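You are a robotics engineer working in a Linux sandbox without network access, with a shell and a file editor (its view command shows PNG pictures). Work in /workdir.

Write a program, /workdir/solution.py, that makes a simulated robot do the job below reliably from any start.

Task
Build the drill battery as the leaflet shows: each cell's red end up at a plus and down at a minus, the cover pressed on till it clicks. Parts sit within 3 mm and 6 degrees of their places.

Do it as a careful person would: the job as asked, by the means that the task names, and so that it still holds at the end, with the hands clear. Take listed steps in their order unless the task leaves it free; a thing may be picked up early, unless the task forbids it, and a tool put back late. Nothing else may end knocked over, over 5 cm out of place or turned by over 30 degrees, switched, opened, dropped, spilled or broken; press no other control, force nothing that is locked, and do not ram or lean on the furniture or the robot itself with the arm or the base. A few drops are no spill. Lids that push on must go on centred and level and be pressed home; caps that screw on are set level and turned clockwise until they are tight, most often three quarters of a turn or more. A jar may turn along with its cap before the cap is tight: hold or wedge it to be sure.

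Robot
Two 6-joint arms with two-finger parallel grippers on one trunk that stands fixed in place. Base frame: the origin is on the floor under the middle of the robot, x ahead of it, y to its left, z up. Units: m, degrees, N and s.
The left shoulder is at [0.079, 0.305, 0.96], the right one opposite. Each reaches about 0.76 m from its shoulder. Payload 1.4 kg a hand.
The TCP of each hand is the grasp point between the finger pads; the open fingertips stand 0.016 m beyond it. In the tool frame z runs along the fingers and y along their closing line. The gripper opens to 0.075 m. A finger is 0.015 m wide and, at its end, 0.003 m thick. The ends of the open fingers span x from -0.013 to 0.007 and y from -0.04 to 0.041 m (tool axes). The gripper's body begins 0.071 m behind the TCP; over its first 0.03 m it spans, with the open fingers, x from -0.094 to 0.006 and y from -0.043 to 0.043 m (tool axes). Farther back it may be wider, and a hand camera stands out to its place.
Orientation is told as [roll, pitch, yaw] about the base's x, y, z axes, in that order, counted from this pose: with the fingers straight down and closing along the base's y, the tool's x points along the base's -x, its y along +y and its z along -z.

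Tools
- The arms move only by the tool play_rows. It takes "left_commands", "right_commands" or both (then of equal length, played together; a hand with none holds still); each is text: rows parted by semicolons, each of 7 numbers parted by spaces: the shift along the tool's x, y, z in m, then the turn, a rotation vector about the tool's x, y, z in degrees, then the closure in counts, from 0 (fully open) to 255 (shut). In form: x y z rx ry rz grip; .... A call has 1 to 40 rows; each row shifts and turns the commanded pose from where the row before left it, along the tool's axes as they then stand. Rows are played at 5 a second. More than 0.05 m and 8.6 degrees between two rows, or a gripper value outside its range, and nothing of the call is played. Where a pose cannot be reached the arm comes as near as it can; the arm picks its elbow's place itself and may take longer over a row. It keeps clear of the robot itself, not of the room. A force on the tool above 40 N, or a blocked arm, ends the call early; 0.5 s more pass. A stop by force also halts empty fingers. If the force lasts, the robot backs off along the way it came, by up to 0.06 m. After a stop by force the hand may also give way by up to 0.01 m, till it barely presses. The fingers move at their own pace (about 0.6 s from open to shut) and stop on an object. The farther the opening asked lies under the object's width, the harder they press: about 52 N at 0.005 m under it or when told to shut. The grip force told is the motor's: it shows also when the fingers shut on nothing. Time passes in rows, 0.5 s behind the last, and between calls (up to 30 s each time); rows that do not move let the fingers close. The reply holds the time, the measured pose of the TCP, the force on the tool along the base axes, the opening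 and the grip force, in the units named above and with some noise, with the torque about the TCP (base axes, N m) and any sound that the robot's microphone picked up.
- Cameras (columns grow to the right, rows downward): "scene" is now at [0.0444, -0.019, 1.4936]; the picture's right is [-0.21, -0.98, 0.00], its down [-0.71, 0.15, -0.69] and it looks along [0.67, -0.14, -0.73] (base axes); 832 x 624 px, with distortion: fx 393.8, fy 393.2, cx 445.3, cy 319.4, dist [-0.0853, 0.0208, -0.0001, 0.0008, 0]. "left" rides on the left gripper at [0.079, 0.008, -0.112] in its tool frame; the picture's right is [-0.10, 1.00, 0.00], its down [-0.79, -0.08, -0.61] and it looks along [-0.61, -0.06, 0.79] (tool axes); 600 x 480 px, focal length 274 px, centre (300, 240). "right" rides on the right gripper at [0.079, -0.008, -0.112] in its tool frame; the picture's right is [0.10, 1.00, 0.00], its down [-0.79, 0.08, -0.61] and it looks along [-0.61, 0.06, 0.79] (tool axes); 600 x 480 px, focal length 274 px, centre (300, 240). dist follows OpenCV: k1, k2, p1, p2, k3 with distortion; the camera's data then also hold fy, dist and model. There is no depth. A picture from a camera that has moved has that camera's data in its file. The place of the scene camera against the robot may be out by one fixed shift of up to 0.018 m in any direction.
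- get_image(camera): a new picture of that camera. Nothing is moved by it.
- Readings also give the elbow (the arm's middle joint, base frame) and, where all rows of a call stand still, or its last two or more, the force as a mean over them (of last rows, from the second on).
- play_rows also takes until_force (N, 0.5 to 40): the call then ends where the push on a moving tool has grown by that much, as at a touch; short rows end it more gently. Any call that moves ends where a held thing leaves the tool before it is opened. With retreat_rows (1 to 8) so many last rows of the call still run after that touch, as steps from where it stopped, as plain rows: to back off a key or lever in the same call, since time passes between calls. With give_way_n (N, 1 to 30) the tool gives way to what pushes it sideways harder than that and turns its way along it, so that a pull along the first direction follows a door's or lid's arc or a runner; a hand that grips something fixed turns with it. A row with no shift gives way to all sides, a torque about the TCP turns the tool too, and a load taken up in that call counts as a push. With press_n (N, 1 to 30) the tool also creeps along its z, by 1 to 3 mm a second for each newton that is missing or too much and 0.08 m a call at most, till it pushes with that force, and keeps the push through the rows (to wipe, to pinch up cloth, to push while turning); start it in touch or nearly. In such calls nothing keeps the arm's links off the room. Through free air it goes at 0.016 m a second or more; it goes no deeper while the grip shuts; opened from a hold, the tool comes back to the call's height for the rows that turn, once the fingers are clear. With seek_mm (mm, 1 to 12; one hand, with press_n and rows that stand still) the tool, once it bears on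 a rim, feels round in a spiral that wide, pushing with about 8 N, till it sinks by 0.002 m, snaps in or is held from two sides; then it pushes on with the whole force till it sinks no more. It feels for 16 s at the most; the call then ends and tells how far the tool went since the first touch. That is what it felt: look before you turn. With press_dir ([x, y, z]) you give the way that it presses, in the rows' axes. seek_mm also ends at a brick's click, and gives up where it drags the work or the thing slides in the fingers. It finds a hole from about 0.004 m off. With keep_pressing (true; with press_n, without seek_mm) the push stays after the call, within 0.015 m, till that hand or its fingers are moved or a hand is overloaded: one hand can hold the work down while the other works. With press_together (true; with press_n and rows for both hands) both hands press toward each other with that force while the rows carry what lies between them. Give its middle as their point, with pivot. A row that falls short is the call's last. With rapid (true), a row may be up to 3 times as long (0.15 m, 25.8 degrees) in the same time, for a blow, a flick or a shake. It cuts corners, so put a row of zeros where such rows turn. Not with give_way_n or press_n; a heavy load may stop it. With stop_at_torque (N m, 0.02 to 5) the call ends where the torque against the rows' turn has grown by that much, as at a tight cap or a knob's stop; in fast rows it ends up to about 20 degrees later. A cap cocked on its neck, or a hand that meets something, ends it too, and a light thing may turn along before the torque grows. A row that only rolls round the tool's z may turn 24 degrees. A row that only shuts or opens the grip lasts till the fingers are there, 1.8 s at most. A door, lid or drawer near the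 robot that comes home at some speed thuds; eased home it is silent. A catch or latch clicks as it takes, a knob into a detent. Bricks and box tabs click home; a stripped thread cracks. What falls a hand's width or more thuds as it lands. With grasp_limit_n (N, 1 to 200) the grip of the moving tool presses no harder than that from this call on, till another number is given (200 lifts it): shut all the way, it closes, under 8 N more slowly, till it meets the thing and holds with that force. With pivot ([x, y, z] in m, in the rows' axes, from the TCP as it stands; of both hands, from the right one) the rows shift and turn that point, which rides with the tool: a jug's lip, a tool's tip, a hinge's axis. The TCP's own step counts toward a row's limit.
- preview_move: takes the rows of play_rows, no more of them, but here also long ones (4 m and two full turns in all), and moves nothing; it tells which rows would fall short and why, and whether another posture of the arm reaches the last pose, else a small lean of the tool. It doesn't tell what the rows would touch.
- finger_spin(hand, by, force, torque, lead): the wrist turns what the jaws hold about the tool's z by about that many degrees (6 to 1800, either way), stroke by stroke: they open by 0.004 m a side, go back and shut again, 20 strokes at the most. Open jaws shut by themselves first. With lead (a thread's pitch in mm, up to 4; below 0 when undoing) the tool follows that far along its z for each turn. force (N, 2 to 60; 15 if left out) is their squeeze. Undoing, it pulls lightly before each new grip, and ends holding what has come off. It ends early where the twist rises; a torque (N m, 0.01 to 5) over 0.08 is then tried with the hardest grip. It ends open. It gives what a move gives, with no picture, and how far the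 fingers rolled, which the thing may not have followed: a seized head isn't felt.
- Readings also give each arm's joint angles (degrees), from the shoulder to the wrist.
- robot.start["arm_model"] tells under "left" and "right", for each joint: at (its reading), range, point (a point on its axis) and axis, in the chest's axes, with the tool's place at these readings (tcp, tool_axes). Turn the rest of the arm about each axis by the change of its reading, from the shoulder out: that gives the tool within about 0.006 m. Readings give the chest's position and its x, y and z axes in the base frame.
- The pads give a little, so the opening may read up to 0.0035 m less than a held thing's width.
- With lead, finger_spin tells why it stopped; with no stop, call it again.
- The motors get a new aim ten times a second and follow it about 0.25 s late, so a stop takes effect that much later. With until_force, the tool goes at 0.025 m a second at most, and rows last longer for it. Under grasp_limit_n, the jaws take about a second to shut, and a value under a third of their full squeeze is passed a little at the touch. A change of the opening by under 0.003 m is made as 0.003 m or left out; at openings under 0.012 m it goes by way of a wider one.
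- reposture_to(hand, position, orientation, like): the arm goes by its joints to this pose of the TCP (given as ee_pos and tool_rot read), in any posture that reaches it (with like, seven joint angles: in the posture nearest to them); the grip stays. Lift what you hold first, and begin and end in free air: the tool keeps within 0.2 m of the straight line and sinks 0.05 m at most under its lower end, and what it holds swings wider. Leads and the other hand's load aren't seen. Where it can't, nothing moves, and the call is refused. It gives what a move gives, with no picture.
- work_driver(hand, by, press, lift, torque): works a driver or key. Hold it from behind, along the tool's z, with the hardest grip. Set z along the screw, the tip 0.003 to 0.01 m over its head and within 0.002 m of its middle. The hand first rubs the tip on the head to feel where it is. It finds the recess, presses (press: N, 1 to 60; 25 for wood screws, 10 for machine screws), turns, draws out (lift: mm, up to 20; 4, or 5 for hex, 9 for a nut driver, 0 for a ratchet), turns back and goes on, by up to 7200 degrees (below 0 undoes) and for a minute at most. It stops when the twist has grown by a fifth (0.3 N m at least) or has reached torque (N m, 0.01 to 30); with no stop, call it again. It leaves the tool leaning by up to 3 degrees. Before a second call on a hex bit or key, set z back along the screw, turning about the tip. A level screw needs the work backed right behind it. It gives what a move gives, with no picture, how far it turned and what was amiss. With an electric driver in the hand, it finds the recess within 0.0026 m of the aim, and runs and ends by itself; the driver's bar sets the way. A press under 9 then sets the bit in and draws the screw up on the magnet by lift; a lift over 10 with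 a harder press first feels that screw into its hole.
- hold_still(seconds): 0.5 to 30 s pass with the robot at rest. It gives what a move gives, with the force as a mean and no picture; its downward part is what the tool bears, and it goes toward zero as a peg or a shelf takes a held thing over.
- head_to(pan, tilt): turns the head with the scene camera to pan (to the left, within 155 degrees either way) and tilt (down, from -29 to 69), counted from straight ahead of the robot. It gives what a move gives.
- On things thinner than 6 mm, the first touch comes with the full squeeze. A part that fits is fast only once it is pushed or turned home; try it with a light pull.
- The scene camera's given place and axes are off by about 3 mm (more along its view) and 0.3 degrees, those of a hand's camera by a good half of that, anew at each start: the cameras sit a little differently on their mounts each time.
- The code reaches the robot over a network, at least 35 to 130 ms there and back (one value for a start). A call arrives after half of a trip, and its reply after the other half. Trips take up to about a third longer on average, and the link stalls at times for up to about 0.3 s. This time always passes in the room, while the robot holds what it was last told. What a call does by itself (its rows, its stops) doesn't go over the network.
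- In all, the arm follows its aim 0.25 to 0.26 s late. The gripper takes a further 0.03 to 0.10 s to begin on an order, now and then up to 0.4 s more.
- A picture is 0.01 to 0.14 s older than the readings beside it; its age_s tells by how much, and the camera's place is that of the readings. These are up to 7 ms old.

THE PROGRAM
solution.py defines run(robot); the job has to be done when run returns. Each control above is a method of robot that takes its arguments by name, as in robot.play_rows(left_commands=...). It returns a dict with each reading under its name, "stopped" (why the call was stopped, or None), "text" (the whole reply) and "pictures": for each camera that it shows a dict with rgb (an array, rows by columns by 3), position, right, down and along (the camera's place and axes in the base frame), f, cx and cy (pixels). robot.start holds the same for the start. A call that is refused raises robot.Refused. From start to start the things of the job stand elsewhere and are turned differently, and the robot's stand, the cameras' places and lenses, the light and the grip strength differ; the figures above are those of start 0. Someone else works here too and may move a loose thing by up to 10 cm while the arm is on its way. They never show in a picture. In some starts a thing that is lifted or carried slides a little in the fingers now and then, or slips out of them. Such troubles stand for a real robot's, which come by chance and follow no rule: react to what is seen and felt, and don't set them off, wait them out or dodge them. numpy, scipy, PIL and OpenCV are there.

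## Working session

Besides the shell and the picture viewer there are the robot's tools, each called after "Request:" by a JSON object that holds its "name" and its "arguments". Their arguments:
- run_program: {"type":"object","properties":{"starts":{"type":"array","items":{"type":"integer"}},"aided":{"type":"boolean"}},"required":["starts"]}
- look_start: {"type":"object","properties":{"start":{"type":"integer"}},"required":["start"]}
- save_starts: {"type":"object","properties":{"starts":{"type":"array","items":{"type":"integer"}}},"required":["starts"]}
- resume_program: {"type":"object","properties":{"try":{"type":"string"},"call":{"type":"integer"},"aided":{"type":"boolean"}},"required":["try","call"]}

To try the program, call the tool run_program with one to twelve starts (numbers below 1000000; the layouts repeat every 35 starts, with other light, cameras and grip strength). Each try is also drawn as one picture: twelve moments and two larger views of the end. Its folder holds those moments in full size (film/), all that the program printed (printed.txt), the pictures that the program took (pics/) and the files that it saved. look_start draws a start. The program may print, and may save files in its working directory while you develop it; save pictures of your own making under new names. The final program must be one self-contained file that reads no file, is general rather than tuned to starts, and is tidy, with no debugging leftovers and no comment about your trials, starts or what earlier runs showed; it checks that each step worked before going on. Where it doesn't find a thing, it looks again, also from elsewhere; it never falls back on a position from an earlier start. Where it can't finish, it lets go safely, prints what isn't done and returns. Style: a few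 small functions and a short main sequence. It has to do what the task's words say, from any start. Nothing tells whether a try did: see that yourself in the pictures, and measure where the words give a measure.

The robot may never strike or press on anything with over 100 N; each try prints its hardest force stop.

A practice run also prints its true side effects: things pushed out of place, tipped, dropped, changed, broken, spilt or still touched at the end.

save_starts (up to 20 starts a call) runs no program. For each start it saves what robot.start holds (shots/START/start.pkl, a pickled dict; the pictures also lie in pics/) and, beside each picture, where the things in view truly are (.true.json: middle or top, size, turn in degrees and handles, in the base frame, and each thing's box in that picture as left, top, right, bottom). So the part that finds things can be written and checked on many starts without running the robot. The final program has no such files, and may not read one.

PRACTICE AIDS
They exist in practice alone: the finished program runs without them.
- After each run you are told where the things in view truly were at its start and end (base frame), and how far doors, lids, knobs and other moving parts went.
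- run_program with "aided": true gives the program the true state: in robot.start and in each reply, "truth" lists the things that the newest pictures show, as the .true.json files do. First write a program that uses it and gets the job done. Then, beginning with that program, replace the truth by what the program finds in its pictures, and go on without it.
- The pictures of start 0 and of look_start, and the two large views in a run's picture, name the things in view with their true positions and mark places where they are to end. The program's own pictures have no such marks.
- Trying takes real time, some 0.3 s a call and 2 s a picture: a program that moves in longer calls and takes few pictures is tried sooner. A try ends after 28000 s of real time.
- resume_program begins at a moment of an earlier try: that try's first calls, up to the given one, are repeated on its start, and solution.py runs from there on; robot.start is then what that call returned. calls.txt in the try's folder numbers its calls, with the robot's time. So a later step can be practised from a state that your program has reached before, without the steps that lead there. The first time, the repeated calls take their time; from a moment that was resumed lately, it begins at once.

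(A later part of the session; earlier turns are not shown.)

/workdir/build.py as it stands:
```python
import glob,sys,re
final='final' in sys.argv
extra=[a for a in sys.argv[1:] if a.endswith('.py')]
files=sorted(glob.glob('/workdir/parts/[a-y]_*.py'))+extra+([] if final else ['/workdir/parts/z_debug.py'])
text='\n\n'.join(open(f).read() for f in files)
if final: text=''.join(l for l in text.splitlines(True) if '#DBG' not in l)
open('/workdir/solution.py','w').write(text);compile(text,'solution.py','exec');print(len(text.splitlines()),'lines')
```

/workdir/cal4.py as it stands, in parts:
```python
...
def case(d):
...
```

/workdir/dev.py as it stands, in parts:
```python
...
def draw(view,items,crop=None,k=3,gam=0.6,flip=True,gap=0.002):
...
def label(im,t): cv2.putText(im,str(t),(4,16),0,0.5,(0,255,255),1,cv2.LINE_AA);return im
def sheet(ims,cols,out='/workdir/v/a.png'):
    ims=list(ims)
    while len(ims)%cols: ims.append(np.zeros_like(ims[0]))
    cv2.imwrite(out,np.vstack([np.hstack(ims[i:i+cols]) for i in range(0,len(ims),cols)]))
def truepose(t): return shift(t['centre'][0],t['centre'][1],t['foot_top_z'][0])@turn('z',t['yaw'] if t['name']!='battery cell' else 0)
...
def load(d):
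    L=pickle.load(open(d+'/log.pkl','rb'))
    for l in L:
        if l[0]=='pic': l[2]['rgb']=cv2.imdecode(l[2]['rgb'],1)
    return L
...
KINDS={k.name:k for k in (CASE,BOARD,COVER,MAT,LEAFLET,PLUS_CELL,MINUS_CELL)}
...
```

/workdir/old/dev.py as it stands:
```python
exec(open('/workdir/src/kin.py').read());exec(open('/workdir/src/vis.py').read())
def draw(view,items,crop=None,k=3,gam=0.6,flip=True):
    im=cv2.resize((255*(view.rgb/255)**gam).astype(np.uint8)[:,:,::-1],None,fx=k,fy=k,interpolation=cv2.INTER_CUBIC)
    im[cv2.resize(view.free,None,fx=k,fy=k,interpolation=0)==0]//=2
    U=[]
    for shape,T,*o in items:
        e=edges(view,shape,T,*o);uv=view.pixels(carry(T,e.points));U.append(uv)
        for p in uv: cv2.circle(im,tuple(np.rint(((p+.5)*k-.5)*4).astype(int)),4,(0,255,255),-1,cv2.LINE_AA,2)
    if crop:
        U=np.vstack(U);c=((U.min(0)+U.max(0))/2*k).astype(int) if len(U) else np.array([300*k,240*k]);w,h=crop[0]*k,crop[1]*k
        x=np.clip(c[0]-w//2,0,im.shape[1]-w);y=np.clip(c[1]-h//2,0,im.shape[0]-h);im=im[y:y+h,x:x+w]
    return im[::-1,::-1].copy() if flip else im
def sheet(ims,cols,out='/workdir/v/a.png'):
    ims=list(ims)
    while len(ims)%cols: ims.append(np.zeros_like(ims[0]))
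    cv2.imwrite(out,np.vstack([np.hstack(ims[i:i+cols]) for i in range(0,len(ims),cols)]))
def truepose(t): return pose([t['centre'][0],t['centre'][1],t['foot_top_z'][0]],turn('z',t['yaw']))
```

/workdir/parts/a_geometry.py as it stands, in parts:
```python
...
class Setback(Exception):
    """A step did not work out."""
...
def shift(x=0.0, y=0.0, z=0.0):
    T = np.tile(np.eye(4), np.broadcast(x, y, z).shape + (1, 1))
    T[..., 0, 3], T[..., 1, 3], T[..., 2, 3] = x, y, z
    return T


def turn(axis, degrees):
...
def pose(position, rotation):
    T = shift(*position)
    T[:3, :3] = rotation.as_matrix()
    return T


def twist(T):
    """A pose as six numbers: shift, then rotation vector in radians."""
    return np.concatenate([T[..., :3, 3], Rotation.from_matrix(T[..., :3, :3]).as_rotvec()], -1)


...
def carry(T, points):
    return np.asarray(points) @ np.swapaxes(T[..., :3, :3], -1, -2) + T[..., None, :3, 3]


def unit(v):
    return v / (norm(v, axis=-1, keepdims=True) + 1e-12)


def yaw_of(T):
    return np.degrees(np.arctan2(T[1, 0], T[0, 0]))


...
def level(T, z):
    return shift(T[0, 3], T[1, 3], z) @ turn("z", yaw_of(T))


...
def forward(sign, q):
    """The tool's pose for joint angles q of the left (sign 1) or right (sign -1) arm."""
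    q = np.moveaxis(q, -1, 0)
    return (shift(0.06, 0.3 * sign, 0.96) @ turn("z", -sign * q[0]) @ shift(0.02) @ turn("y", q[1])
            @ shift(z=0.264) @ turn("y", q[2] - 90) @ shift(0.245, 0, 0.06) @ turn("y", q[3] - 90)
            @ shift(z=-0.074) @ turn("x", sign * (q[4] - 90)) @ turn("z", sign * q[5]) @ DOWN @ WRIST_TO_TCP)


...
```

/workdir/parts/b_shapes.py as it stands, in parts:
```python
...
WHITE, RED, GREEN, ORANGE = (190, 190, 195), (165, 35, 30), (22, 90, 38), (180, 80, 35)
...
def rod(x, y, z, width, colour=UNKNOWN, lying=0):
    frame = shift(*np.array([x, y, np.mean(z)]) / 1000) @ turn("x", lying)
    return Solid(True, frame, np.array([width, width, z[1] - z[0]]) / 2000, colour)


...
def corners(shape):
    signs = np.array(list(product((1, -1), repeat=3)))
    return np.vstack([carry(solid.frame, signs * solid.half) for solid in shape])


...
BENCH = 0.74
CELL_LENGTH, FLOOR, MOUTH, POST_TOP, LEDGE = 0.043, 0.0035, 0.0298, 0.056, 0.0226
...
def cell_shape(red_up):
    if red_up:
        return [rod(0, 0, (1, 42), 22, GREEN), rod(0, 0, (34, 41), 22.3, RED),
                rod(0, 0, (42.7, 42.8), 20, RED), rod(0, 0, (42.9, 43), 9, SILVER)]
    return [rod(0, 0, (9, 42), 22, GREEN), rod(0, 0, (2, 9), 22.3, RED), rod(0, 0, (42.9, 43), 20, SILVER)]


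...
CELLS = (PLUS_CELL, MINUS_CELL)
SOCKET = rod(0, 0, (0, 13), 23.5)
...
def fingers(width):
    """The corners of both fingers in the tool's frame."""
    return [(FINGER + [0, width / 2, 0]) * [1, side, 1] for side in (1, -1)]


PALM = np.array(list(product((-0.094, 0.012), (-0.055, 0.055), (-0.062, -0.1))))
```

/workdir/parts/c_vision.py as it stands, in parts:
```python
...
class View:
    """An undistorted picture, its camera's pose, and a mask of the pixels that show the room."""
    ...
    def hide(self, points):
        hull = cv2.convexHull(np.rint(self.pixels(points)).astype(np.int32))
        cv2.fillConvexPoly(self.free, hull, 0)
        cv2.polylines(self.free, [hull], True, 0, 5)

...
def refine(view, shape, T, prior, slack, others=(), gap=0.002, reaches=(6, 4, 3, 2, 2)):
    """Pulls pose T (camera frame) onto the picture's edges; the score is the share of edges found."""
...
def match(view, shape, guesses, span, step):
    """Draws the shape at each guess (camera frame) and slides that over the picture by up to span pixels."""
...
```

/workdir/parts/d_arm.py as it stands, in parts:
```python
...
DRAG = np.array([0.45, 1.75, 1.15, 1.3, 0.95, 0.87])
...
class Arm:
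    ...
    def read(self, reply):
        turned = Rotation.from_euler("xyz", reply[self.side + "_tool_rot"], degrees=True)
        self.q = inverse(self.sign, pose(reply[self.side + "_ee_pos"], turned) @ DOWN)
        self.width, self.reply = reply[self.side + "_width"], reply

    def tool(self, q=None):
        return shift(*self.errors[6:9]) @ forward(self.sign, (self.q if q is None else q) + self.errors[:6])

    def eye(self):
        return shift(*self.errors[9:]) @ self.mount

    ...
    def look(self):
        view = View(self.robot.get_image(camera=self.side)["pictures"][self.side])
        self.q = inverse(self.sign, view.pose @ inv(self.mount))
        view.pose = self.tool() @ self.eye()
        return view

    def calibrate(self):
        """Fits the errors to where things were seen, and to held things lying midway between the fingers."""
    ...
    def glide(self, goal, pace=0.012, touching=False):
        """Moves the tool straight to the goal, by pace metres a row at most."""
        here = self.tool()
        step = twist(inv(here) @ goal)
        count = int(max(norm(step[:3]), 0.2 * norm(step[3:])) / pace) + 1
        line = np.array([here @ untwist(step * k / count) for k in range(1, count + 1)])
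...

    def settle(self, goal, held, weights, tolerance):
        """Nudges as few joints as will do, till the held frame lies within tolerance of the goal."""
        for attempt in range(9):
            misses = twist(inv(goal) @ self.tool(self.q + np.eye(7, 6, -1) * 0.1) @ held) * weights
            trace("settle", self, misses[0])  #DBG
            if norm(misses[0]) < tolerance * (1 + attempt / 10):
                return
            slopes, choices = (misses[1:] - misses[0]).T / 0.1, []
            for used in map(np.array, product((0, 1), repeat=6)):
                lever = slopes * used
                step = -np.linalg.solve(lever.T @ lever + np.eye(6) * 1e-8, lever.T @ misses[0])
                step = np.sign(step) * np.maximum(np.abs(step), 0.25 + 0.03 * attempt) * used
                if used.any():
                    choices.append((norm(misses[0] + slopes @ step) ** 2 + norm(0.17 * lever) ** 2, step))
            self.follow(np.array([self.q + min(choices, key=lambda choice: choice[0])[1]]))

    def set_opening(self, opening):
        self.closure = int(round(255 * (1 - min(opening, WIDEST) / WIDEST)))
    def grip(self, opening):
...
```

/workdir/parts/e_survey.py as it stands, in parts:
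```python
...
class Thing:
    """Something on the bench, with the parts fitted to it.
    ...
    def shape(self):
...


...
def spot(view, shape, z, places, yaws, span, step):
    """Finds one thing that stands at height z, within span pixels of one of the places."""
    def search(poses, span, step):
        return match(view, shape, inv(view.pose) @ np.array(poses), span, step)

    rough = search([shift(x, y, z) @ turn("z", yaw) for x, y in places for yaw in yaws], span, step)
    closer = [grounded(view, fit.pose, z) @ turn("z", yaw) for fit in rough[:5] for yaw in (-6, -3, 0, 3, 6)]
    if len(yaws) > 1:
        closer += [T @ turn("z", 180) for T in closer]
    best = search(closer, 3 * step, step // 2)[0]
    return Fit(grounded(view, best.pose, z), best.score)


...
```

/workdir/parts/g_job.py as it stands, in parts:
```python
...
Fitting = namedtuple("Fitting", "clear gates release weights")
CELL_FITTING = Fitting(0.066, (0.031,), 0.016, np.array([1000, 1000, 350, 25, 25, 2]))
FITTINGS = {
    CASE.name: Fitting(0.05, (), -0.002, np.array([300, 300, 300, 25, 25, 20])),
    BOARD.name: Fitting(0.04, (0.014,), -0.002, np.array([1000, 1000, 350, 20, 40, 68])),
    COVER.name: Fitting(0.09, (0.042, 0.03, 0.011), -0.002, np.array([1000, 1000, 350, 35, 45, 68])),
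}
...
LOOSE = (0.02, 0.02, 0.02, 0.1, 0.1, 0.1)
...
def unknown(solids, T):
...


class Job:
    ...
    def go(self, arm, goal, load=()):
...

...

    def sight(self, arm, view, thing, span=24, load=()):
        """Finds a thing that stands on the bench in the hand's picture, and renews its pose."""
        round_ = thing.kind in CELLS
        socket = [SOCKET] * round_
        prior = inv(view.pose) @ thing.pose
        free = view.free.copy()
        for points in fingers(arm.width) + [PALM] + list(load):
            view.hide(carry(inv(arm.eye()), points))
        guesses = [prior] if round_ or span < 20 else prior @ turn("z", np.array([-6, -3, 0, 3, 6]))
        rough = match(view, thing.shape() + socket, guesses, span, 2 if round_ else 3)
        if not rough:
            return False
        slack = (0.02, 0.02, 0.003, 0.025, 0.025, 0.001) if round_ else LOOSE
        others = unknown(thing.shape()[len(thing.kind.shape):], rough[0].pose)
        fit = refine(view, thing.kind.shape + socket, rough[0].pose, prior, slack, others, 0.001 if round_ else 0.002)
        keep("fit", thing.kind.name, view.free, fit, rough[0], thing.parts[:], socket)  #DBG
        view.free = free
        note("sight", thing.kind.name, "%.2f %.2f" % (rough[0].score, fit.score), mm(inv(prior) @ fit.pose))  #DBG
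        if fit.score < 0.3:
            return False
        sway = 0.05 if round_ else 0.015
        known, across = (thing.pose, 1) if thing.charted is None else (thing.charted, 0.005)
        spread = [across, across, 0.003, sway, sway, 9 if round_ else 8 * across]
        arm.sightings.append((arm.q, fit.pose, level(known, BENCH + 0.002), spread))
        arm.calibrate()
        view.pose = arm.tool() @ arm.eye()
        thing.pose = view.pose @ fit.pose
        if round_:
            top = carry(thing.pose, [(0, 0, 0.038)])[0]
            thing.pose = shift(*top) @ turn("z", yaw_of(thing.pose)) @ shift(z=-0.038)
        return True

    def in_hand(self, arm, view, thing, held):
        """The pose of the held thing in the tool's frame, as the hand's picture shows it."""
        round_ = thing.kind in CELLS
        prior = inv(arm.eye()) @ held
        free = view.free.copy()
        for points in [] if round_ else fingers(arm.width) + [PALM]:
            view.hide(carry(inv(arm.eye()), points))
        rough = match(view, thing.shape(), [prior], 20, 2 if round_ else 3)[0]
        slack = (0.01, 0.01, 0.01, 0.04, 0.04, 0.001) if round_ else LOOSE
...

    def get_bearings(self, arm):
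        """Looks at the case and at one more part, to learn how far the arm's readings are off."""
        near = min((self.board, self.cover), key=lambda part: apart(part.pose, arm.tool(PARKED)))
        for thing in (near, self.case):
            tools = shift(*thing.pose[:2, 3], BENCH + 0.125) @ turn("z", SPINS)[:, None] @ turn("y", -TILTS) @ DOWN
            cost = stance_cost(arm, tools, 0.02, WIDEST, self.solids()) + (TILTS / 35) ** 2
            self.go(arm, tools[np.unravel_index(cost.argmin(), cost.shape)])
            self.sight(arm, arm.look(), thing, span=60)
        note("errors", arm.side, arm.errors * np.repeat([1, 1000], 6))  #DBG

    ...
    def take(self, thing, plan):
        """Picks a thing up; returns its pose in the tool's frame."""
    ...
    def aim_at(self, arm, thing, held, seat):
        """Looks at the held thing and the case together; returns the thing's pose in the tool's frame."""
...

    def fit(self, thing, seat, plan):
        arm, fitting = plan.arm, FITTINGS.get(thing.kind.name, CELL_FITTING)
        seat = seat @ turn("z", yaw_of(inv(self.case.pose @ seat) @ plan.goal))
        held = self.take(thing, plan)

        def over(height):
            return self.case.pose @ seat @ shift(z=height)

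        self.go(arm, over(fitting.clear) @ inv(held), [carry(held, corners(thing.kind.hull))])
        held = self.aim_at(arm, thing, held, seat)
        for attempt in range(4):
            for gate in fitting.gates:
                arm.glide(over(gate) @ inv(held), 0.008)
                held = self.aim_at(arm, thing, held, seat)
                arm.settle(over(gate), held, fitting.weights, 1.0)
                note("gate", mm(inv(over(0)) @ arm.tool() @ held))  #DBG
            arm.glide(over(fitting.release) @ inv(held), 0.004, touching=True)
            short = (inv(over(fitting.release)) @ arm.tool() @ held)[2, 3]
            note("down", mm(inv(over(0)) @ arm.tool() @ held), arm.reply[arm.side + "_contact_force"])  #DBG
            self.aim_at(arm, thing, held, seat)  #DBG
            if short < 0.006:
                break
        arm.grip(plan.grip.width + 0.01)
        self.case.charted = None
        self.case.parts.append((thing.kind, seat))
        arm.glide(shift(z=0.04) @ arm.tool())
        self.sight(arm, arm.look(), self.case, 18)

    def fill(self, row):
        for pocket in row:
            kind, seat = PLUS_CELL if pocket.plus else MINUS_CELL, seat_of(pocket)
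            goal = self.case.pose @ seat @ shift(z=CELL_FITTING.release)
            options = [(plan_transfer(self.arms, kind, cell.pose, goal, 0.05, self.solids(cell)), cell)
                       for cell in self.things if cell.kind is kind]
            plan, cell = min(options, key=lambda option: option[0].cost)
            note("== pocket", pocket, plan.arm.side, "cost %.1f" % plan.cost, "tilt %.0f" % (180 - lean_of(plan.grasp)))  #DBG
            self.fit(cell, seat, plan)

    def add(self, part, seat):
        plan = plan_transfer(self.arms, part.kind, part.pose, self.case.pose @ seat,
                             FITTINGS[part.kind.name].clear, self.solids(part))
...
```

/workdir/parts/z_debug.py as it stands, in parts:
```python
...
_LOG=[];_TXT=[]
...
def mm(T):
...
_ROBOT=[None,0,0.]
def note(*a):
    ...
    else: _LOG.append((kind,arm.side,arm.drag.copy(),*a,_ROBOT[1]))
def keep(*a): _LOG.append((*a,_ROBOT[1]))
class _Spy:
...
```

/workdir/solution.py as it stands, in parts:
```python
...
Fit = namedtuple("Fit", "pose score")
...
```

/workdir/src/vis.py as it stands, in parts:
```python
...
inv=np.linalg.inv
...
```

```bash
cd /workdir && python - <<'E'
s=open('parts/z_debug.py').read()
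s=s.replace("def keep(*a): _LOG.append((*a,_ROBOT[1]))","""def _plain(x):
    if isinstance(x,Kind): return x.name
    if isinstance(x,Thing): return dict(kind=x.kind.name,pose=x.pose,parts=_plain(x.parts))
    if isinstance(x,Arm): return dict(side=x.side,q=x.q.copy(),aim=x.aim.copy(),errors=x.errors.copy(),mount=x.mount,width=x.width,drag=x.drag.copy())
    if isinstance(x,(tuple,list)): return [_plain(y) for y in x]
    return x.copy() if isinstance(x,np.ndarray) else x
def keep(*a): _LOG.append((*_plain(a),_ROBOT[1]))""")
open('parts/z_debug.py','w').write(s)
s=open('parts/b_shapes.py').read()
s=s.replace("[rod(0, 0, (9, 42), 22, GREEN), rod(0, 0, (2, 9), 22.3, RED),","[rod(0, 0, (8, 42), 22, GREEN), rod(0, 0, (1, 8), 22.2, RED),").replace("rod(0, 0, (34, 41), 22.3, RED)","rod(0, 0, (34, 41), 22.2, RED)")
open('parts/b_shapes.py','w').write(s)

s=open('parts/d_arm.py').read()
s=s.replace('''            if norm(misses[0]) < tolerance * (1 + attempt / 10):
                return
''','''            if norm(misses[0]) < tolerance * (1 + attempt / 10):
                return attempt
''').replace('''key=lambda choice: choice[0])[1]]))
''','''key=lambda choice: choice[0])[1]]))
        return attempt
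''')
open('parts/d_arm.py','w').write(s)

s=open('parts/g_job.py').read()
s=s.replace("Fitting(0.066, (0.031,), 0.016","Fitting(0.07, (0.049, 0.0295), 0.016")
a=s.index("    def sight(");b=s.index("    def get_bearings")
s=s[:a]+'''    def sight(self, arm, view, thing, span=24, load=()):
        """Finds a thing that stands on the bench in the hand's picture, and renews its pose."""
        round_ = thing.kind in CELLS
        socket = [SOCKET] * round_
        prior = inv(view.pose) @ thing.pose
        free = view.free.copy()
        for points in fingers(arm.width) + [PALM] + list(load):
            view.hide(carry(inv(arm.eye()), points))
        guesses = [prior] if round_ or span < 20 else prior @ turn("z", np.array([-6, -3, 0, 3, 6]))
        rough = match(view, thing.shape() + socket, guesses, span, 2 if round_ else 3)
        if not round_ and (not rough or rough[0].score < 0.62):
            places = [thing.pose[:2, 3] + (x, y) for x, y in product((-0.025, 0, 0.025), repeat=2)]
            found = spot(view, thing.shape(), thing.pose[2, 3], places, yaw_of(thing.pose) + np.arange(-20, 21, 10), 50, 6)
            note("wide", found.score, mm(inv(thing.pose) @ found.pose))  #DBG
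            prior = inv(view.pose) @ found.pose
            rough = match(view, thing.shape(), [prior], 8, 3)
        if not rough:
            return False
        slack = (0.02, 0.02, 0.02, 0.005, 0.005, 0.001) if round_ else LOOSE
        others = unknown(thing.shape()[len(thing.kind.shape):], rough[0].pose)
        fit = refine(view, thing.kind.shape + socket, rough[0].pose, prior, slack, others, 0.001 if round_ else 0.002)
        keep("sight", thing, arm, np.packbits(view.free), fit, rough[0], prior)  #DBG
        view.free = free
        note("sight", thing.kind.name[-6:], "%.2f %.2f" % (rough[0].score, fit.score), mm(inv(thing.pose) @ view.pose @ fit.pose))  #DBG
        if fit.score < 0.3 or rough[0].score < 0.5:
            return False
        sway = 0.05 if round_ else 0.015
        known, across = (thing.pose, 1) if thing.charted is None else (thing.charted, 0.005)
        spread = [across, across, 0.004 if round_ else 0.001, sway, sway, 9 if round_ else 8 * across]
        arm.sightings.append((arm.q, fit.pose, level(known, BENCH + (0.003 if thing is self.case else 0.002 * round_)), spread))
        arm.calibrate()
        view.pose = arm.tool() @ arm.eye()
        thing.pose = view.pose @ fit.pose
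        if round_:
            top = carry(thing.pose, [(0, 0, 0.038)])[0]
            thing.pose = shift(*top) @ turn("z", yaw_of(thing.pose)) @ shift(z=-0.038)
        return True

    def in_hand(self, arm, view, thing, held):
        """The pose of the held thing in the tool's frame, as the hand's picture shows it."""
        round_ = thing.kind in CELLS
        prior = inv(arm.eye()) @ held
        free = view.free.copy()
        for points in [] if round_ else fingers(arm.width) + [PALM]:
            view.hide(carry(inv(arm.eye()), points))
        rough = match(view, thing.shape(), [prior], 20, 2 if round_ else 3)[0]
        slack = (0.01, 0.01, 0.01, 0.01, 0.01, 0.001) if round_ else LOOSE
        fit = refine(view, thing.kind.shape, rough.pose, prior, slack, gap=0.001 if round_ else 0.002)
        keep("held", thing, arm, np.packbits(view.free), fit, rough, prior)  #DBG
        view.free = free
        note("held", thing.kind.name[-6:], "%.2f %.2f" % (rough.score, fit.score), mm(inv(prior) @ fit.pose))  #DBG
        if fit.score < 0.25:
            raise Setback("the %s is not seen in the hand" % thing.kind.name)
        return arm.eye() @ fit.pose

'''+s[b:]
a=s.index("    def fit(");b=s.index("    def fill")
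s=s[:a]+'''    def fit(self, thing, seat, plan):
        arm, fitting = plan.arm, FITTINGS.get(thing.kind.name, CELL_FITTING)
        seat = seat @ turn("z", yaw_of(inv(self.case.pose @ seat) @ plan.goal))
        held = self.take(thing, plan)

        def over(height):
            return self.case.pose @ seat @ shift(z=height)

        self.go(arm, over(fitting.clear) @ inv(held), [carry(held, corners(thing.kind.hull))])
        held = self.aim_at(arm, thing, held, seat)
        gates, fix = fitting.gates, np.eye(4)
        for attempt in range(6):
            for gate in gates:
                arm.glide(over(gate) @ inv(held @ fix), 0.008)
                last = gate == gates[-1]
                if last:
                    held = self.aim_at(arm, thing, held, seat)
                arm.settle(over(gate), held @ fix, fitting.weights, 1.0 if last else 1.8)
                note("gate", mm(inv(over(0)) @ arm.tool() @ held @ fix))  #DBG
            self.aim_at(arm, thing, held, seat)  #DBG
            arm.glide(over(fitting.release) @ inv(held @ fix), 0.004, touching=True)
            note("down", mm(inv(over(0)) @ arm.tool() @ held @ fix), arm.reply[arm.side + "_contact_force"])  #DBG
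            keep("down", arm, attempt, seat)  #DBG
            short = (inv(over(fitting.release)) @ arm.tool() @ held @ fix)[2, 3]
            if short < 0.006:
                break
            held = self.aim_at(arm, thing, held, seat)
            high = (inv(over(MOUTH - FLOOR)) @ arm.tool() @ held)[2, 3]
            ray = unit((inv(held) @ arm.eye())[:3, 3])
            if abs(high) < 0.005 and thing.kind in CELLS:
                fix, gates = shift(*-ray * high / max(ray[2], 0.5)), gates[-1:]
            note("BLOCKED", mm(fix))  #DBG
        else:
            raise Setback("the %s does not go in" % thing.kind.name)
        arm.grip(plan.grip.width + 0.01)
        self.case.charted = None
        self.case.parts.append((thing.kind, seat))
        arm.glide(shift(z=0.04) @ arm.tool())
        self.sight(arm, arm.look(), self.case, 18)

'''+s[b:]
open('parts/g_job.py','w').write(s)
s=open('parts/e_survey.py').read()
s=s.replace("    if len(yaws) > 1:\n","    if np.ptp(yaws) > 180:\n")
open('parts/e_survey.py','w').write(s)
E
python build.py
```

```text
946 lines
```

Request:
{"name": "run_program", "arguments": {"starts": [8], "aided": true}}

```text
start 8: the program crashed; ended at 426 s after 289 calls; force stops 0; side effects: bp board is still touched; picture: runs/011_start8/film.png
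truly, at the start (base frame, m): battery case middle [0.447, -0.089, 0.771], turned -128.0 degrees; battery cell middle [0.35, 0.235, 0.761], turned -70.0 degrees; battery cell middle [0.475, 0.13, 0.765], turned 90.0 degrees; battery cell middle [0.475, 0.075, 0.765], turned 90.0 degrees; battery cell middle [0.615, 0.192, 0.761], turned -98.0 degrees; battery cell middle [0.588, 0.132, 0.761], turned -177.0 degrees; battery cell middle [0.454, -0.296, 0.765], turned 89.0 degrees; battery cell middle [0.453, -0.351, 0.765], turned 89.0 degrees; battery cell middle [0.452, -0.406, 0.765], turned 89.0 degrees; battery cell middle [0.514, -0.297, 0.765], turned 89.0 degrees; battery cell middle [0.603, -0.345, 0.761], turned -71.0 degrees; link board middle [0.365, 0.084, 0.765], turned -81.0 degrees; battery cover middle [0.373, -0.357, 0.77], turned -93.0 degrees; cell block middle [0.483, -0.351, 0.748], turned -91.0 degrees; small grindstone middle [0.44, 0.625, 0.748], turned -90.0 degrees; tool rest middle [0.54, 0.642, 0.786], turned -90.0 degrees
truly, at the end (base frame, m): battery case middle [0.447, -0.09, 0.771], turned -127.0 degrees; battery cell middle [0.437, -0.082, 0.768], turned -64.0 degrees; battery cell middle [0.422, -0.102, 0.768], turned 111.0 degrees; battery cell middle [0.452, -0.063, 0.768], turned 38.0 degrees; battery cell middle [0.407, -0.123, 0.768], turned -164.0 degrees; battery cell middle [0.468, -0.043, 0.768], turned -169.0 degrees; battery cell middle [0.457, -0.098, 0.768], turned 140.0 degrees; battery cell middle [0.473, -0.078, 0.768], turned -142.0 degrees; battery cell middle [0.427, -0.138, 0.768], turned 157.0 degrees; battery cell middle [0.488, -0.058, 0.768], turned 171.0 degrees; battery cell middle [0.442, -0.118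, 0.768], turned -3.0 degrees; link board middle [0.437, -0.092, 0.853], turned -127.0 degrees; battery cover middle [0.373, -0.357, 0.77], turned -93.0 degrees; cell block middle [0.504, 0.13, 0.748], turned -90.0 degrees; leaflet middle [0.719, -0.071, 0.873], turned -90.0 degrees; cell block middle [0.483, -0.351, 0.748], turned -91.0 degrees
Traceback (most recent call last):
  File "solution.py", line 942, in run
    try: _run(_ROBOT[0])
         ~~~~^^^^^^^^^^^
  File "solution.py", line 901, in run
    job.add(job.board, BOARD_SEAT)
    ~~~~~~~^^^^^^^^^^^^^^^^^^^^^^^
  File "solution.py", line 893, in add
    self.fit(part, seat, plan)
    ~~~~~~~~^^^^^^^^^^^^^^^^^^
  File "solution.py", line 848, in fit
    held = self.aim_at(arm, thing, held, seat)
  File "solution.py", line 832, in aim_at
    raise Setback("the case is not where it was")
<run_path>.Setback: the case is not where it was
```

```bash
cd /workdir; grep -v -e travel -e width -e "sight" -e held runs/011_start8/notes.txt | cut -c1-130 | sed -n '5,200p'; tail -12 runs/011_start8/notes.txt
```

```text
[4 9] == pocket Pocket(x=-50, y=12.5, plus=False) right cost 0.4 tilt 20
[8 25] errors right [-0.16  0.31  0.06 -1.06  1.33  1.29 -8.65 -2.93  3.45  0.53 -0.03 -0.11]
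[13 32] grasp [-1.1  0.7  0.4  0.2 -0.1 -0. ]
[17 39] aim [-2.3 -1.  67.7  0.   2.   0.3]
[19 42] gate [ 0.4  1.1 46.5 -0.3 -0.3  3.7]
[21 44] aim [ 5.   3.  32.  -0.  -0.7  1. ]
[27 50] gate [ 0.9  0.7 28.7 -0.7  0.5  0.9]
[28 50] aim [ 1.1  0.3 27.6 -0.7  0.9  0.8]
[29 53] down [-2.4 -0.7 15.7 -0.1  0.4 -0.4] [-0.7, 0.4, 2.8]
[32 55] == pocket Pocket(x=-25, y=12.5, plus=True) right cost 0.4 tilt 15
[37 68] grasp [ 0.1  1.3 -0.3  0.2  0.4 -0.2]
[41 78] aim [-4.1  1.  73.9 -1.6 -0.6 -0.9]
[43 81] gate [ 1.3  0.7 49.7  0.  -0.6  4.1]
[45 82] aim [ 1.1  3.1 29.   0.3  0.2  1.1]
[46 84] gate [-0.   0.2 28.6 -0.3  0.5  1.4]
[47 84] aim [-0.3  0.5 28.7 -0.3  0.4  1.2]
[48 86] down [-1.1  1.1 15.9  0.1  0.1 -0.1] [-2.5, -0.3, 2.2]
[51 89] == pocket Pocket(x=0, y=12.5, plus=False) right cost 0.3 tilt 15
[56 97] grasp [-1.4  1.1 -1.  -0.1 -0.1 -0.1]
[60 104] aim [ 3.5  1.3 69.9 -0.3 -0.4 -0.2]
[62 106] gate [ 1.  -0.5 47.9  0.1 -0.1 -1.3]
[64 108] aim [ 1.   1.  29.3  0.4 -0.5 -0.1]
[65 109] gate [-0.6 -0.5 29.3  0.  -0.2 -1.5]
[66 109] aim [ 0.3  0.7 29.2  0.2 -0.4 -1.3]
[67 111] down [-1.   0.7 17.5  0.2  0.1 -0.1] [0.4, 0.9, 2.9]
[70 114] == pocket Pocket(x=25, y=12.5, plus=True) right cost 0.5 tilt 25
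[76 124] grasp [-1.4 -0.4 -0.3  0.3 -0.7  0. ]
[80 131] aim [-1.9 -3.8 74.1 -0.3 -0.2  0. ]
[83 135] gate [-1.6 -0.8 47.4 -0.4 -0.1  2.6]
[85 136] aim [ 3.  -1.6 27.4 -0.2 -0.2  0.3]
[88 140] gate [ 0.1  0.3 29.1  0.9  0.  -1.1]
[89 140] aim [ 1.   2.5 29.5  1.  -0.1 -0.8]
[90 142] down [ 0.2 -0.2 16.5 -0.   0.1  0.2] [0.7, 1.1, 3.6]
[93 145] == pocket Pocket(x=50, y=12.5, plus=False) right cost 0.6 tilt 10
[98 153] grasp [-0.   0.8 -0.4  0.2  0.1  0.3]
[102 160] aim [ 3.9  0.5 63.9  0.3  0.1 -0.2]
[103 161] gate [-1.6 -0.6 48.   0.1  0.  -0.3]
[105 163] aim [ 1.3  1.6 28.1  0.1 -0.4  0.1]
[107 165] gate [-0.3  0.2 28.3 -0.2 -0.1 -2.7]
[108 165] aim [ 0.4  1.3 28.3 -0.2 -0.4 -2.5]
[109 167] down [ 0.9 -1.3 26.  -0.3 -0.7 -0.4] [-2.9, -1.2, 7.6]
[110 167] aim [ 2.2 -0.3 27.3 -0.2 -0.6 -0.2]
[110 167] BLOCKED [ 0.7  0.1 -1.   0.   0.   0. ]
[112 168] aim [-3.   2.6 28.3 -0.4  0.7 -0.4]
[113 170] gate [ 0.8 -0.3 30.3 -1.  -0.2  5.2]
[114 170] aim [-0.4 -0.9 32.8 -0.4  0.1  5.6]
[115 172] down [ 0.7 -2.1 24.4 -0.3 -0.1  0.1] [1.7, 1.2, 8.6]
[116 172] aim [ 2.3  0.2 27.1 -0.3 -0.6  0.5]
[116 172] BLOCKED [ 0.5  0.  -0.8  0.   0.   0. ]
[118 174] aim [-1.5  2.  27.1 -0.4  0.3  0.1]
[119 175] gate [ 0.2  0.7 27.6 -0.8  0.   2.1]
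[120 175] aim [-0.8 -0.3 28.7 -0.6  0.4  1.9]
[121 177] down [-0.6  0.4 17.4 -0.  -0.   0.1] [0.7, 0.9, 3.5]
[124 180] == pocket Pocket(x=-50, y=-12.5, plus=True) left cost 1.0 tilt 25
[129 197] errors left [  0.17  -0.2   -0.15  -3.41   0.19  -1.17 -13.69  -4.41  -0.13   0.23  -0.2   -0.04]
[137 207] grasp [-2.  -1.1 -0.7 -1.1 -0.2  0.1]
[141 213] aim [-3.9  0.9 69.1  0.5  0.9 -0.3]
[144 217] gate [ 0.4 -0.2 48.1  0.1  0.1 -0.7]
[146 219] aim [ 3.8 -0.8 31.8  0.2  0.6 -1. ]
[147 220] gate [-0.6  0.3 30.4  0.1  1.6  0.2]
[148 220] aim [-0.3  0.9 30.6  0.5  1.6  0.2]
[149 222] down [ 0.4 -1.8 18.4  0.   0.  -0.3] [7.7, -6.8, -2.4]
[152 225] == pocket Pocket(x=-25, y=-12.5, plus=False) right cost 1.3 tilt 25
[158 243] grasp [-0.7 -0.  -1.7 -0.  -0.2  0.1]
[162 250] aim [-5.2 -0.3 63.7  0.3  1.1  1. ]
[164 253] gate [ 0.5 -0.5 48.8  0.2 -0.2 -2.3]
[166 254] aim [ 2.5 -2.2 29.   0.4  0.2 -0.4]
[168 257] gate [-0.5  0.6 28.8  0.2  1.1  5.2]
[169 257] aim [-2.1  0.7 29.6 -0.7  1.   5. ]
[170 260] down [ 0.5 -0.7 16.2 -0.2  0.2 -0.2] [1.1, 0.9, 3.6]
[173 262] == pocket Pocket(x=0, y=-12.5, plus=True) left cost 1.5 tilt 25
[179 278] grasp [ 0.2  0.5  0.2  0.  -0.  -0.5]
[183 288] aim [ 9.4  6.4 76.2 -0.2 -0.8 -0.8]
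[187 293] gate [ 1.3  1.6 49.7  0.1  0.4 -1.1]
[189 294] aim [ 3.2 -1.8 32.4  0.1  0.8 -0.6]
[197 303] gate [-0.3 -0.  26.7 -0.6  1.8  1.4]
[198 303] aim [-1.6 -1.5 26.7 -0.6  2.   1. ]
[199 305] down [-2.2 -3.2 24.  -0.2  0.  -0.5] [7.3, -9.0, 5.1]
[200 305] aim [-1.2 -2.2 25.2 -0.2  0.4 -0.4]
[200 305] BLOCKED [-1.2  0.1  1.1  0.   0.   0. ]
[202 307] aim [ 0.2 -0.8 25.1 -0.1  0.3 -0.1]
[211 317] gate [-1.9  0.7 26.4  1.2  0.2 -3.2]
[212 317] aim [ 0.7  3.1 26.   1.5  0.3 -3.1]
[213 319] down [ 1.  -0.9 17.9 -0.2 -0.4 -0.3] [1.5, -1.2, 3.1]
[216 322] == pocket Pocket(x=25, y=-12.5, plus=False) left cost 1.6 tilt 25
[222 330] grasp [-2.7 -0.9 -0.5 -0.2 -0.4  0.3]
[226 338] aim [-0.  -0.4 72.6 -0.5 -0.4 -0.2]
[227 340] gate [ 0.1  1.4 50.   0.2  0.1  0. ]
[229 341] aim [ 1.8 -0.8 31.6  0.3  0.1 -0.1]
[231 344] gate [ 0.6 -0.1 30.7  0.7  0.4 -2.2]
[232 344] aim [ 0.9  0.5 31.3  0.8  0.3 -2.2]
[233 346] down [ 0.8  0.9 17.9 -0.1 -0.1 -0.1] [2.8, -2.5, 2.9]
[236 349] == pocket Pocket(x=50, y=-12.5, plus=True) left cost 1.6 tilt 35
[243 359] grasp [-0.  -0.3 -0.   0.  -0.5  0.7]
[247 366] aim [-13.1  -4.4  68.2   0.6   2.5   0.8]
[249 369] gate [-0.2  0.1 46.4 -1.1  0.6  1.6]
[251 371] aim [ 6.9  1.1 44.9 -0.7 -1.2 -0.4]
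[260 381] gate [ 5.9  5.6 44.   0.1 -1.8 -2.2]
[261 381] aim [ 8.5  4.  44.5 -0.1 -2.  -3.1]
[262 384] down [21.7 12.3 43.8  1.9 -5.1  0.3] [3.9, -1.6, 9.5]
[263 384] aim [23.3 13.3 45.9  3.1 -4.4  0.8]
[263 384] BLOCKED [0. 0. 0. 0. 0. 0.]
[266 388] gate [-0.8 -1.4 45.7 -0.3 -0.2  0.4]
[268 389] aim [ 5.5 -1.1 27.  -1.5  0.4 -0.7]
[274 396] gate [-0.8  0.7 26.9 -0.4  1.3 -2.1]
[275 396] aim [ 0.6  0.3 27.2 -0.2  1.1 -2.3]
[276 398] down [ 2.4  0.1 18.7  0.1 -0.6  0.1] [9.2, -7.7, -1.4]
[285 419] grasp [ 1.  -1.2 -1.4  0.2 -0.3  0.2]
[289 425] wide 0.5082026720046997 [22.1 11.2 -0.1 -0.8 -0.3 -9.5]
[279 401] sight case 0.82 0.56 [ 0.  -0.1  1.4  0.2  0.4  0.2]
[279 401] == link board right cost 0.3 Grip(point=(-25, 0, 36), heading=180, width=0.015, opening=0.042) tilt 20
[279 401] travel left arch 0 gap 0.040 [-50.  -5. 103.  72.  90.   0.]
[280 408] travel right arch 0 gap 0.037 [ 51.  53.  59.  56.  73. -49.]
[282 416] sight  board 0.90 0.65 [-5.2  0.2  4.3  0.8  0.5 -1.1]
[284 418] sight  board 0.93 0.63 [ 0.5 -0.1  0.2  0.  -0.4 -0.1]
[285 419] grasp [ 1.  -1.2 -1.4  0.2 -0.3  0.2]
[286 420] width 0.0151
[287 422] travel right arch 0 gap 0.027 [ 28.  35.  83.  44.  81. -25.]
[289 425] held  board 0.90 0.64 [ 1.4  1.2 -0.2  0.4 -0.1 -0.4]
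[289 425] wide 0.5082026720046997 [22.1 11.2 -0.1 -0.8 -0.3 -9.5]
[289 425] sight case 0.08 0.09 [21.8  2.8 -1.4 -0.6 -0.4 -8.9]
```

```bash
cd /workdir && cat >> dev.py <<'E'
def fits(L,tags=('sight','held')):
    out=[];pic=None
    for l in L:
        if l[0]=='pic': pic=l
        if l[0] in tags:
            out.append(dict(tag=l[0],thing=l[1],arm=l[2],free=l[3],fit=Fit(*l[4]),rough=Fit(*l[5]),prior=l[6],call=l[-1],pic=pic[2],truth=pic[3]))
    return out
def view_of(f):
    v=View(f['pic']);v.free=np.unpackbits(f['free']).reshape(v.free.shape);return v
def thing_of(f):
    t=Thing(KINDS[f['thing']['kind']],f['thing']['pose']);t.parts=[(KINDS[k],s) for k,s in f['thing']['parts']];return t
E
cat > t9.py <<'E'
from dev import *
L=load(sys.argv[1]);F=fits(L)
ims=[]
for c in map(int,sys.argv[2:]):
    G=[f for f in F if f['call']==c];v=view_of(G[-1])
    items=[]
    for f in G:
        t=thing_of(f);items.append((t.kind.shape,f['fit'].pose,unknown(t.shape()[len(t.kind.shape):],f['fit'].pose)))
    ims.append(label(cv2.resize(draw(v,items,None,2),None,fx=.65,fy=.65,interpolation=cv2.INTER_AREA),c))
sheet(ims,2)
E
python t9.py runs/011_start8 289 279 251 263
```

```text
(no output)
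```

View /workdir/v/a.png

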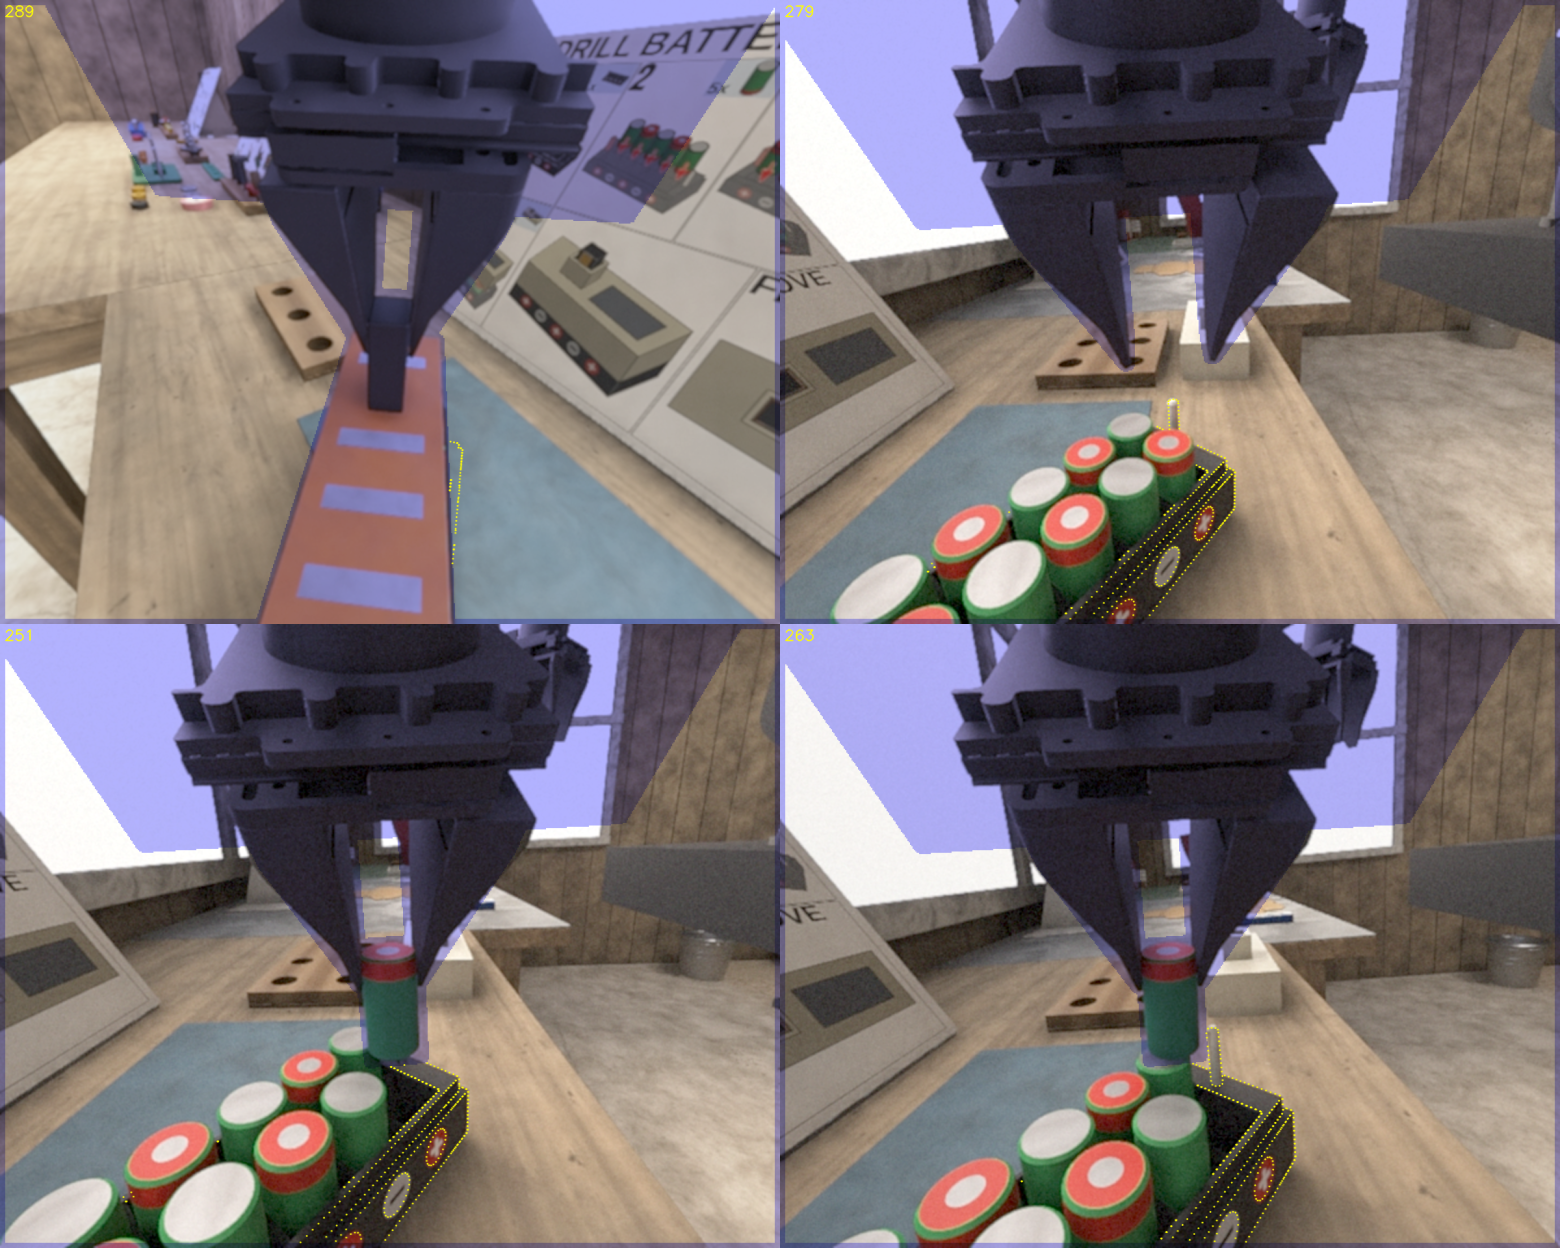

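```bash
cd /workdir && python - <<'E'
import json,glob
for k in range(20):
    T=json.load(open(glob.glob(f'shots/{k}/pics/*scene*.true.json')[0]))
    T=T if isinstance(T,list) else list(T.values())[0]
    print(k,[(t['name'][-5:],t['centre'][:2],t['yaw']) for t in T if t['name'] in('battery case','link board','battery cover')])
E
cat > t10.py <<'E'
from dev import *
for side,sg in(('right',-1),('left',1)):
  R=[]
  for d in sys.argv[1:]:
    L=load(d);F=[f for f in fits(L) if f['thing']['kind']=='case' and f['tag']=='sight' and f['arm']['side']==side and f['fit'].score>.45]
    for f in F:
        t=[t for t in f['truth'] if t['name']=='battery case']
        f['true']=truepose(t[0]) if t else None
    F=[f for f in F if f['true'] is not None]
    if len(F)<10: continue
    q=np.array([f['arm']['q'] for f in F]);aim=np.array([f['arm']['aim'] for f in F]);X=np.array([f['fit'].pose for f in F]);K=np.array([f['true'] for f in F]);E=F[0]['arm']['mount']
    K=np.array([np.median(K,0)]*len(K))
    lead=(aim-q)/DRAG
    for mode in('none','lin','sign'):
        def res(x,raw=False):
            u={'none':0*lead,'lin':lead,'sign':np.tanh(3*lead)}[mode]
            T=shift(*x[6:9]/1000)@forward(sg,q+x[:6]+x[9:15]*u)@E@X
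            r=twist(inv(K)@T)*[1000,1000,1000,57.3,57.3,57.3]
            return r if raw else np.r_[np.arcsinh(r/[.7,.7,.7,.4,.4,.4]).ravel(),x/10]
        s=least_squares(res,np.zeros(15));print(d,side,mode,len(F),res(s.x,1).std(0).round(2),s.x.round(2))
E
python t10.py runs/011_start8
```

```text
runs/011_start8 right none 31 [0.75 1.61 1.18 0.48 0.48 0.27] [ 0.89 -0.45 -0.02 -0.45  2.16  2.47 -3.43 -5.16 -2.09  0.    0.    0.    0.    0.    0.  ]
runs/011_start8 right lin 31 [0.5  1.29 1.15 0.48 0.48 0.2 ] [ 0.91 -0.22 -0.1  -0.59  2.11  2.47 -3.81 -5.78 -0.81 -0.2  -0.08 -0.02 -0.04 -0.05 -0.1 ]
runs/011_start8 right sign 31 [0.54 1.4  1.16 0.48 0.49 0.2 ] [ 0.77 -0.17 -0.32 -0.42  2.08  2.33 -4.66 -5.13 -1.33 -0.11 -0.07 -0.04 -0.07 -0.09 -0.13]
runs/011_start8 left none 23 [1.15 0.37 1.51 0.4  0.39 0.37] [ 0.32 -1.25  2.13 -4.49  0.18 -1.24 -9.15 -1.53  0.9   0.    0.    0.    0.    0.    0.  ]
runs/011_start8 left lin 23 [0.71 0.47 1.11 0.37 0.4  0.31] [ 0.5  -1.01  1.73 -4.3   0.24 -1.08 -8.75 -0.25  1.22 -0.18 -0.07 -0.01 -0.04 -0.15 -0.03]
runs/011_start8 left sign 23 [0.66 0.47 1.27 0.37 0.38 0.29] [ 0.42 -1.14  1.88 -4.32  0.2  -1.13 -8.82 -0.87  0.71 -0.17 -0.06 -0.02 -0.03 -0.19 -0.07]Traceback (most recent call last):
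  File "<stdin>", line 5, in <module>
TypeError: 'float' object is not iterable
```

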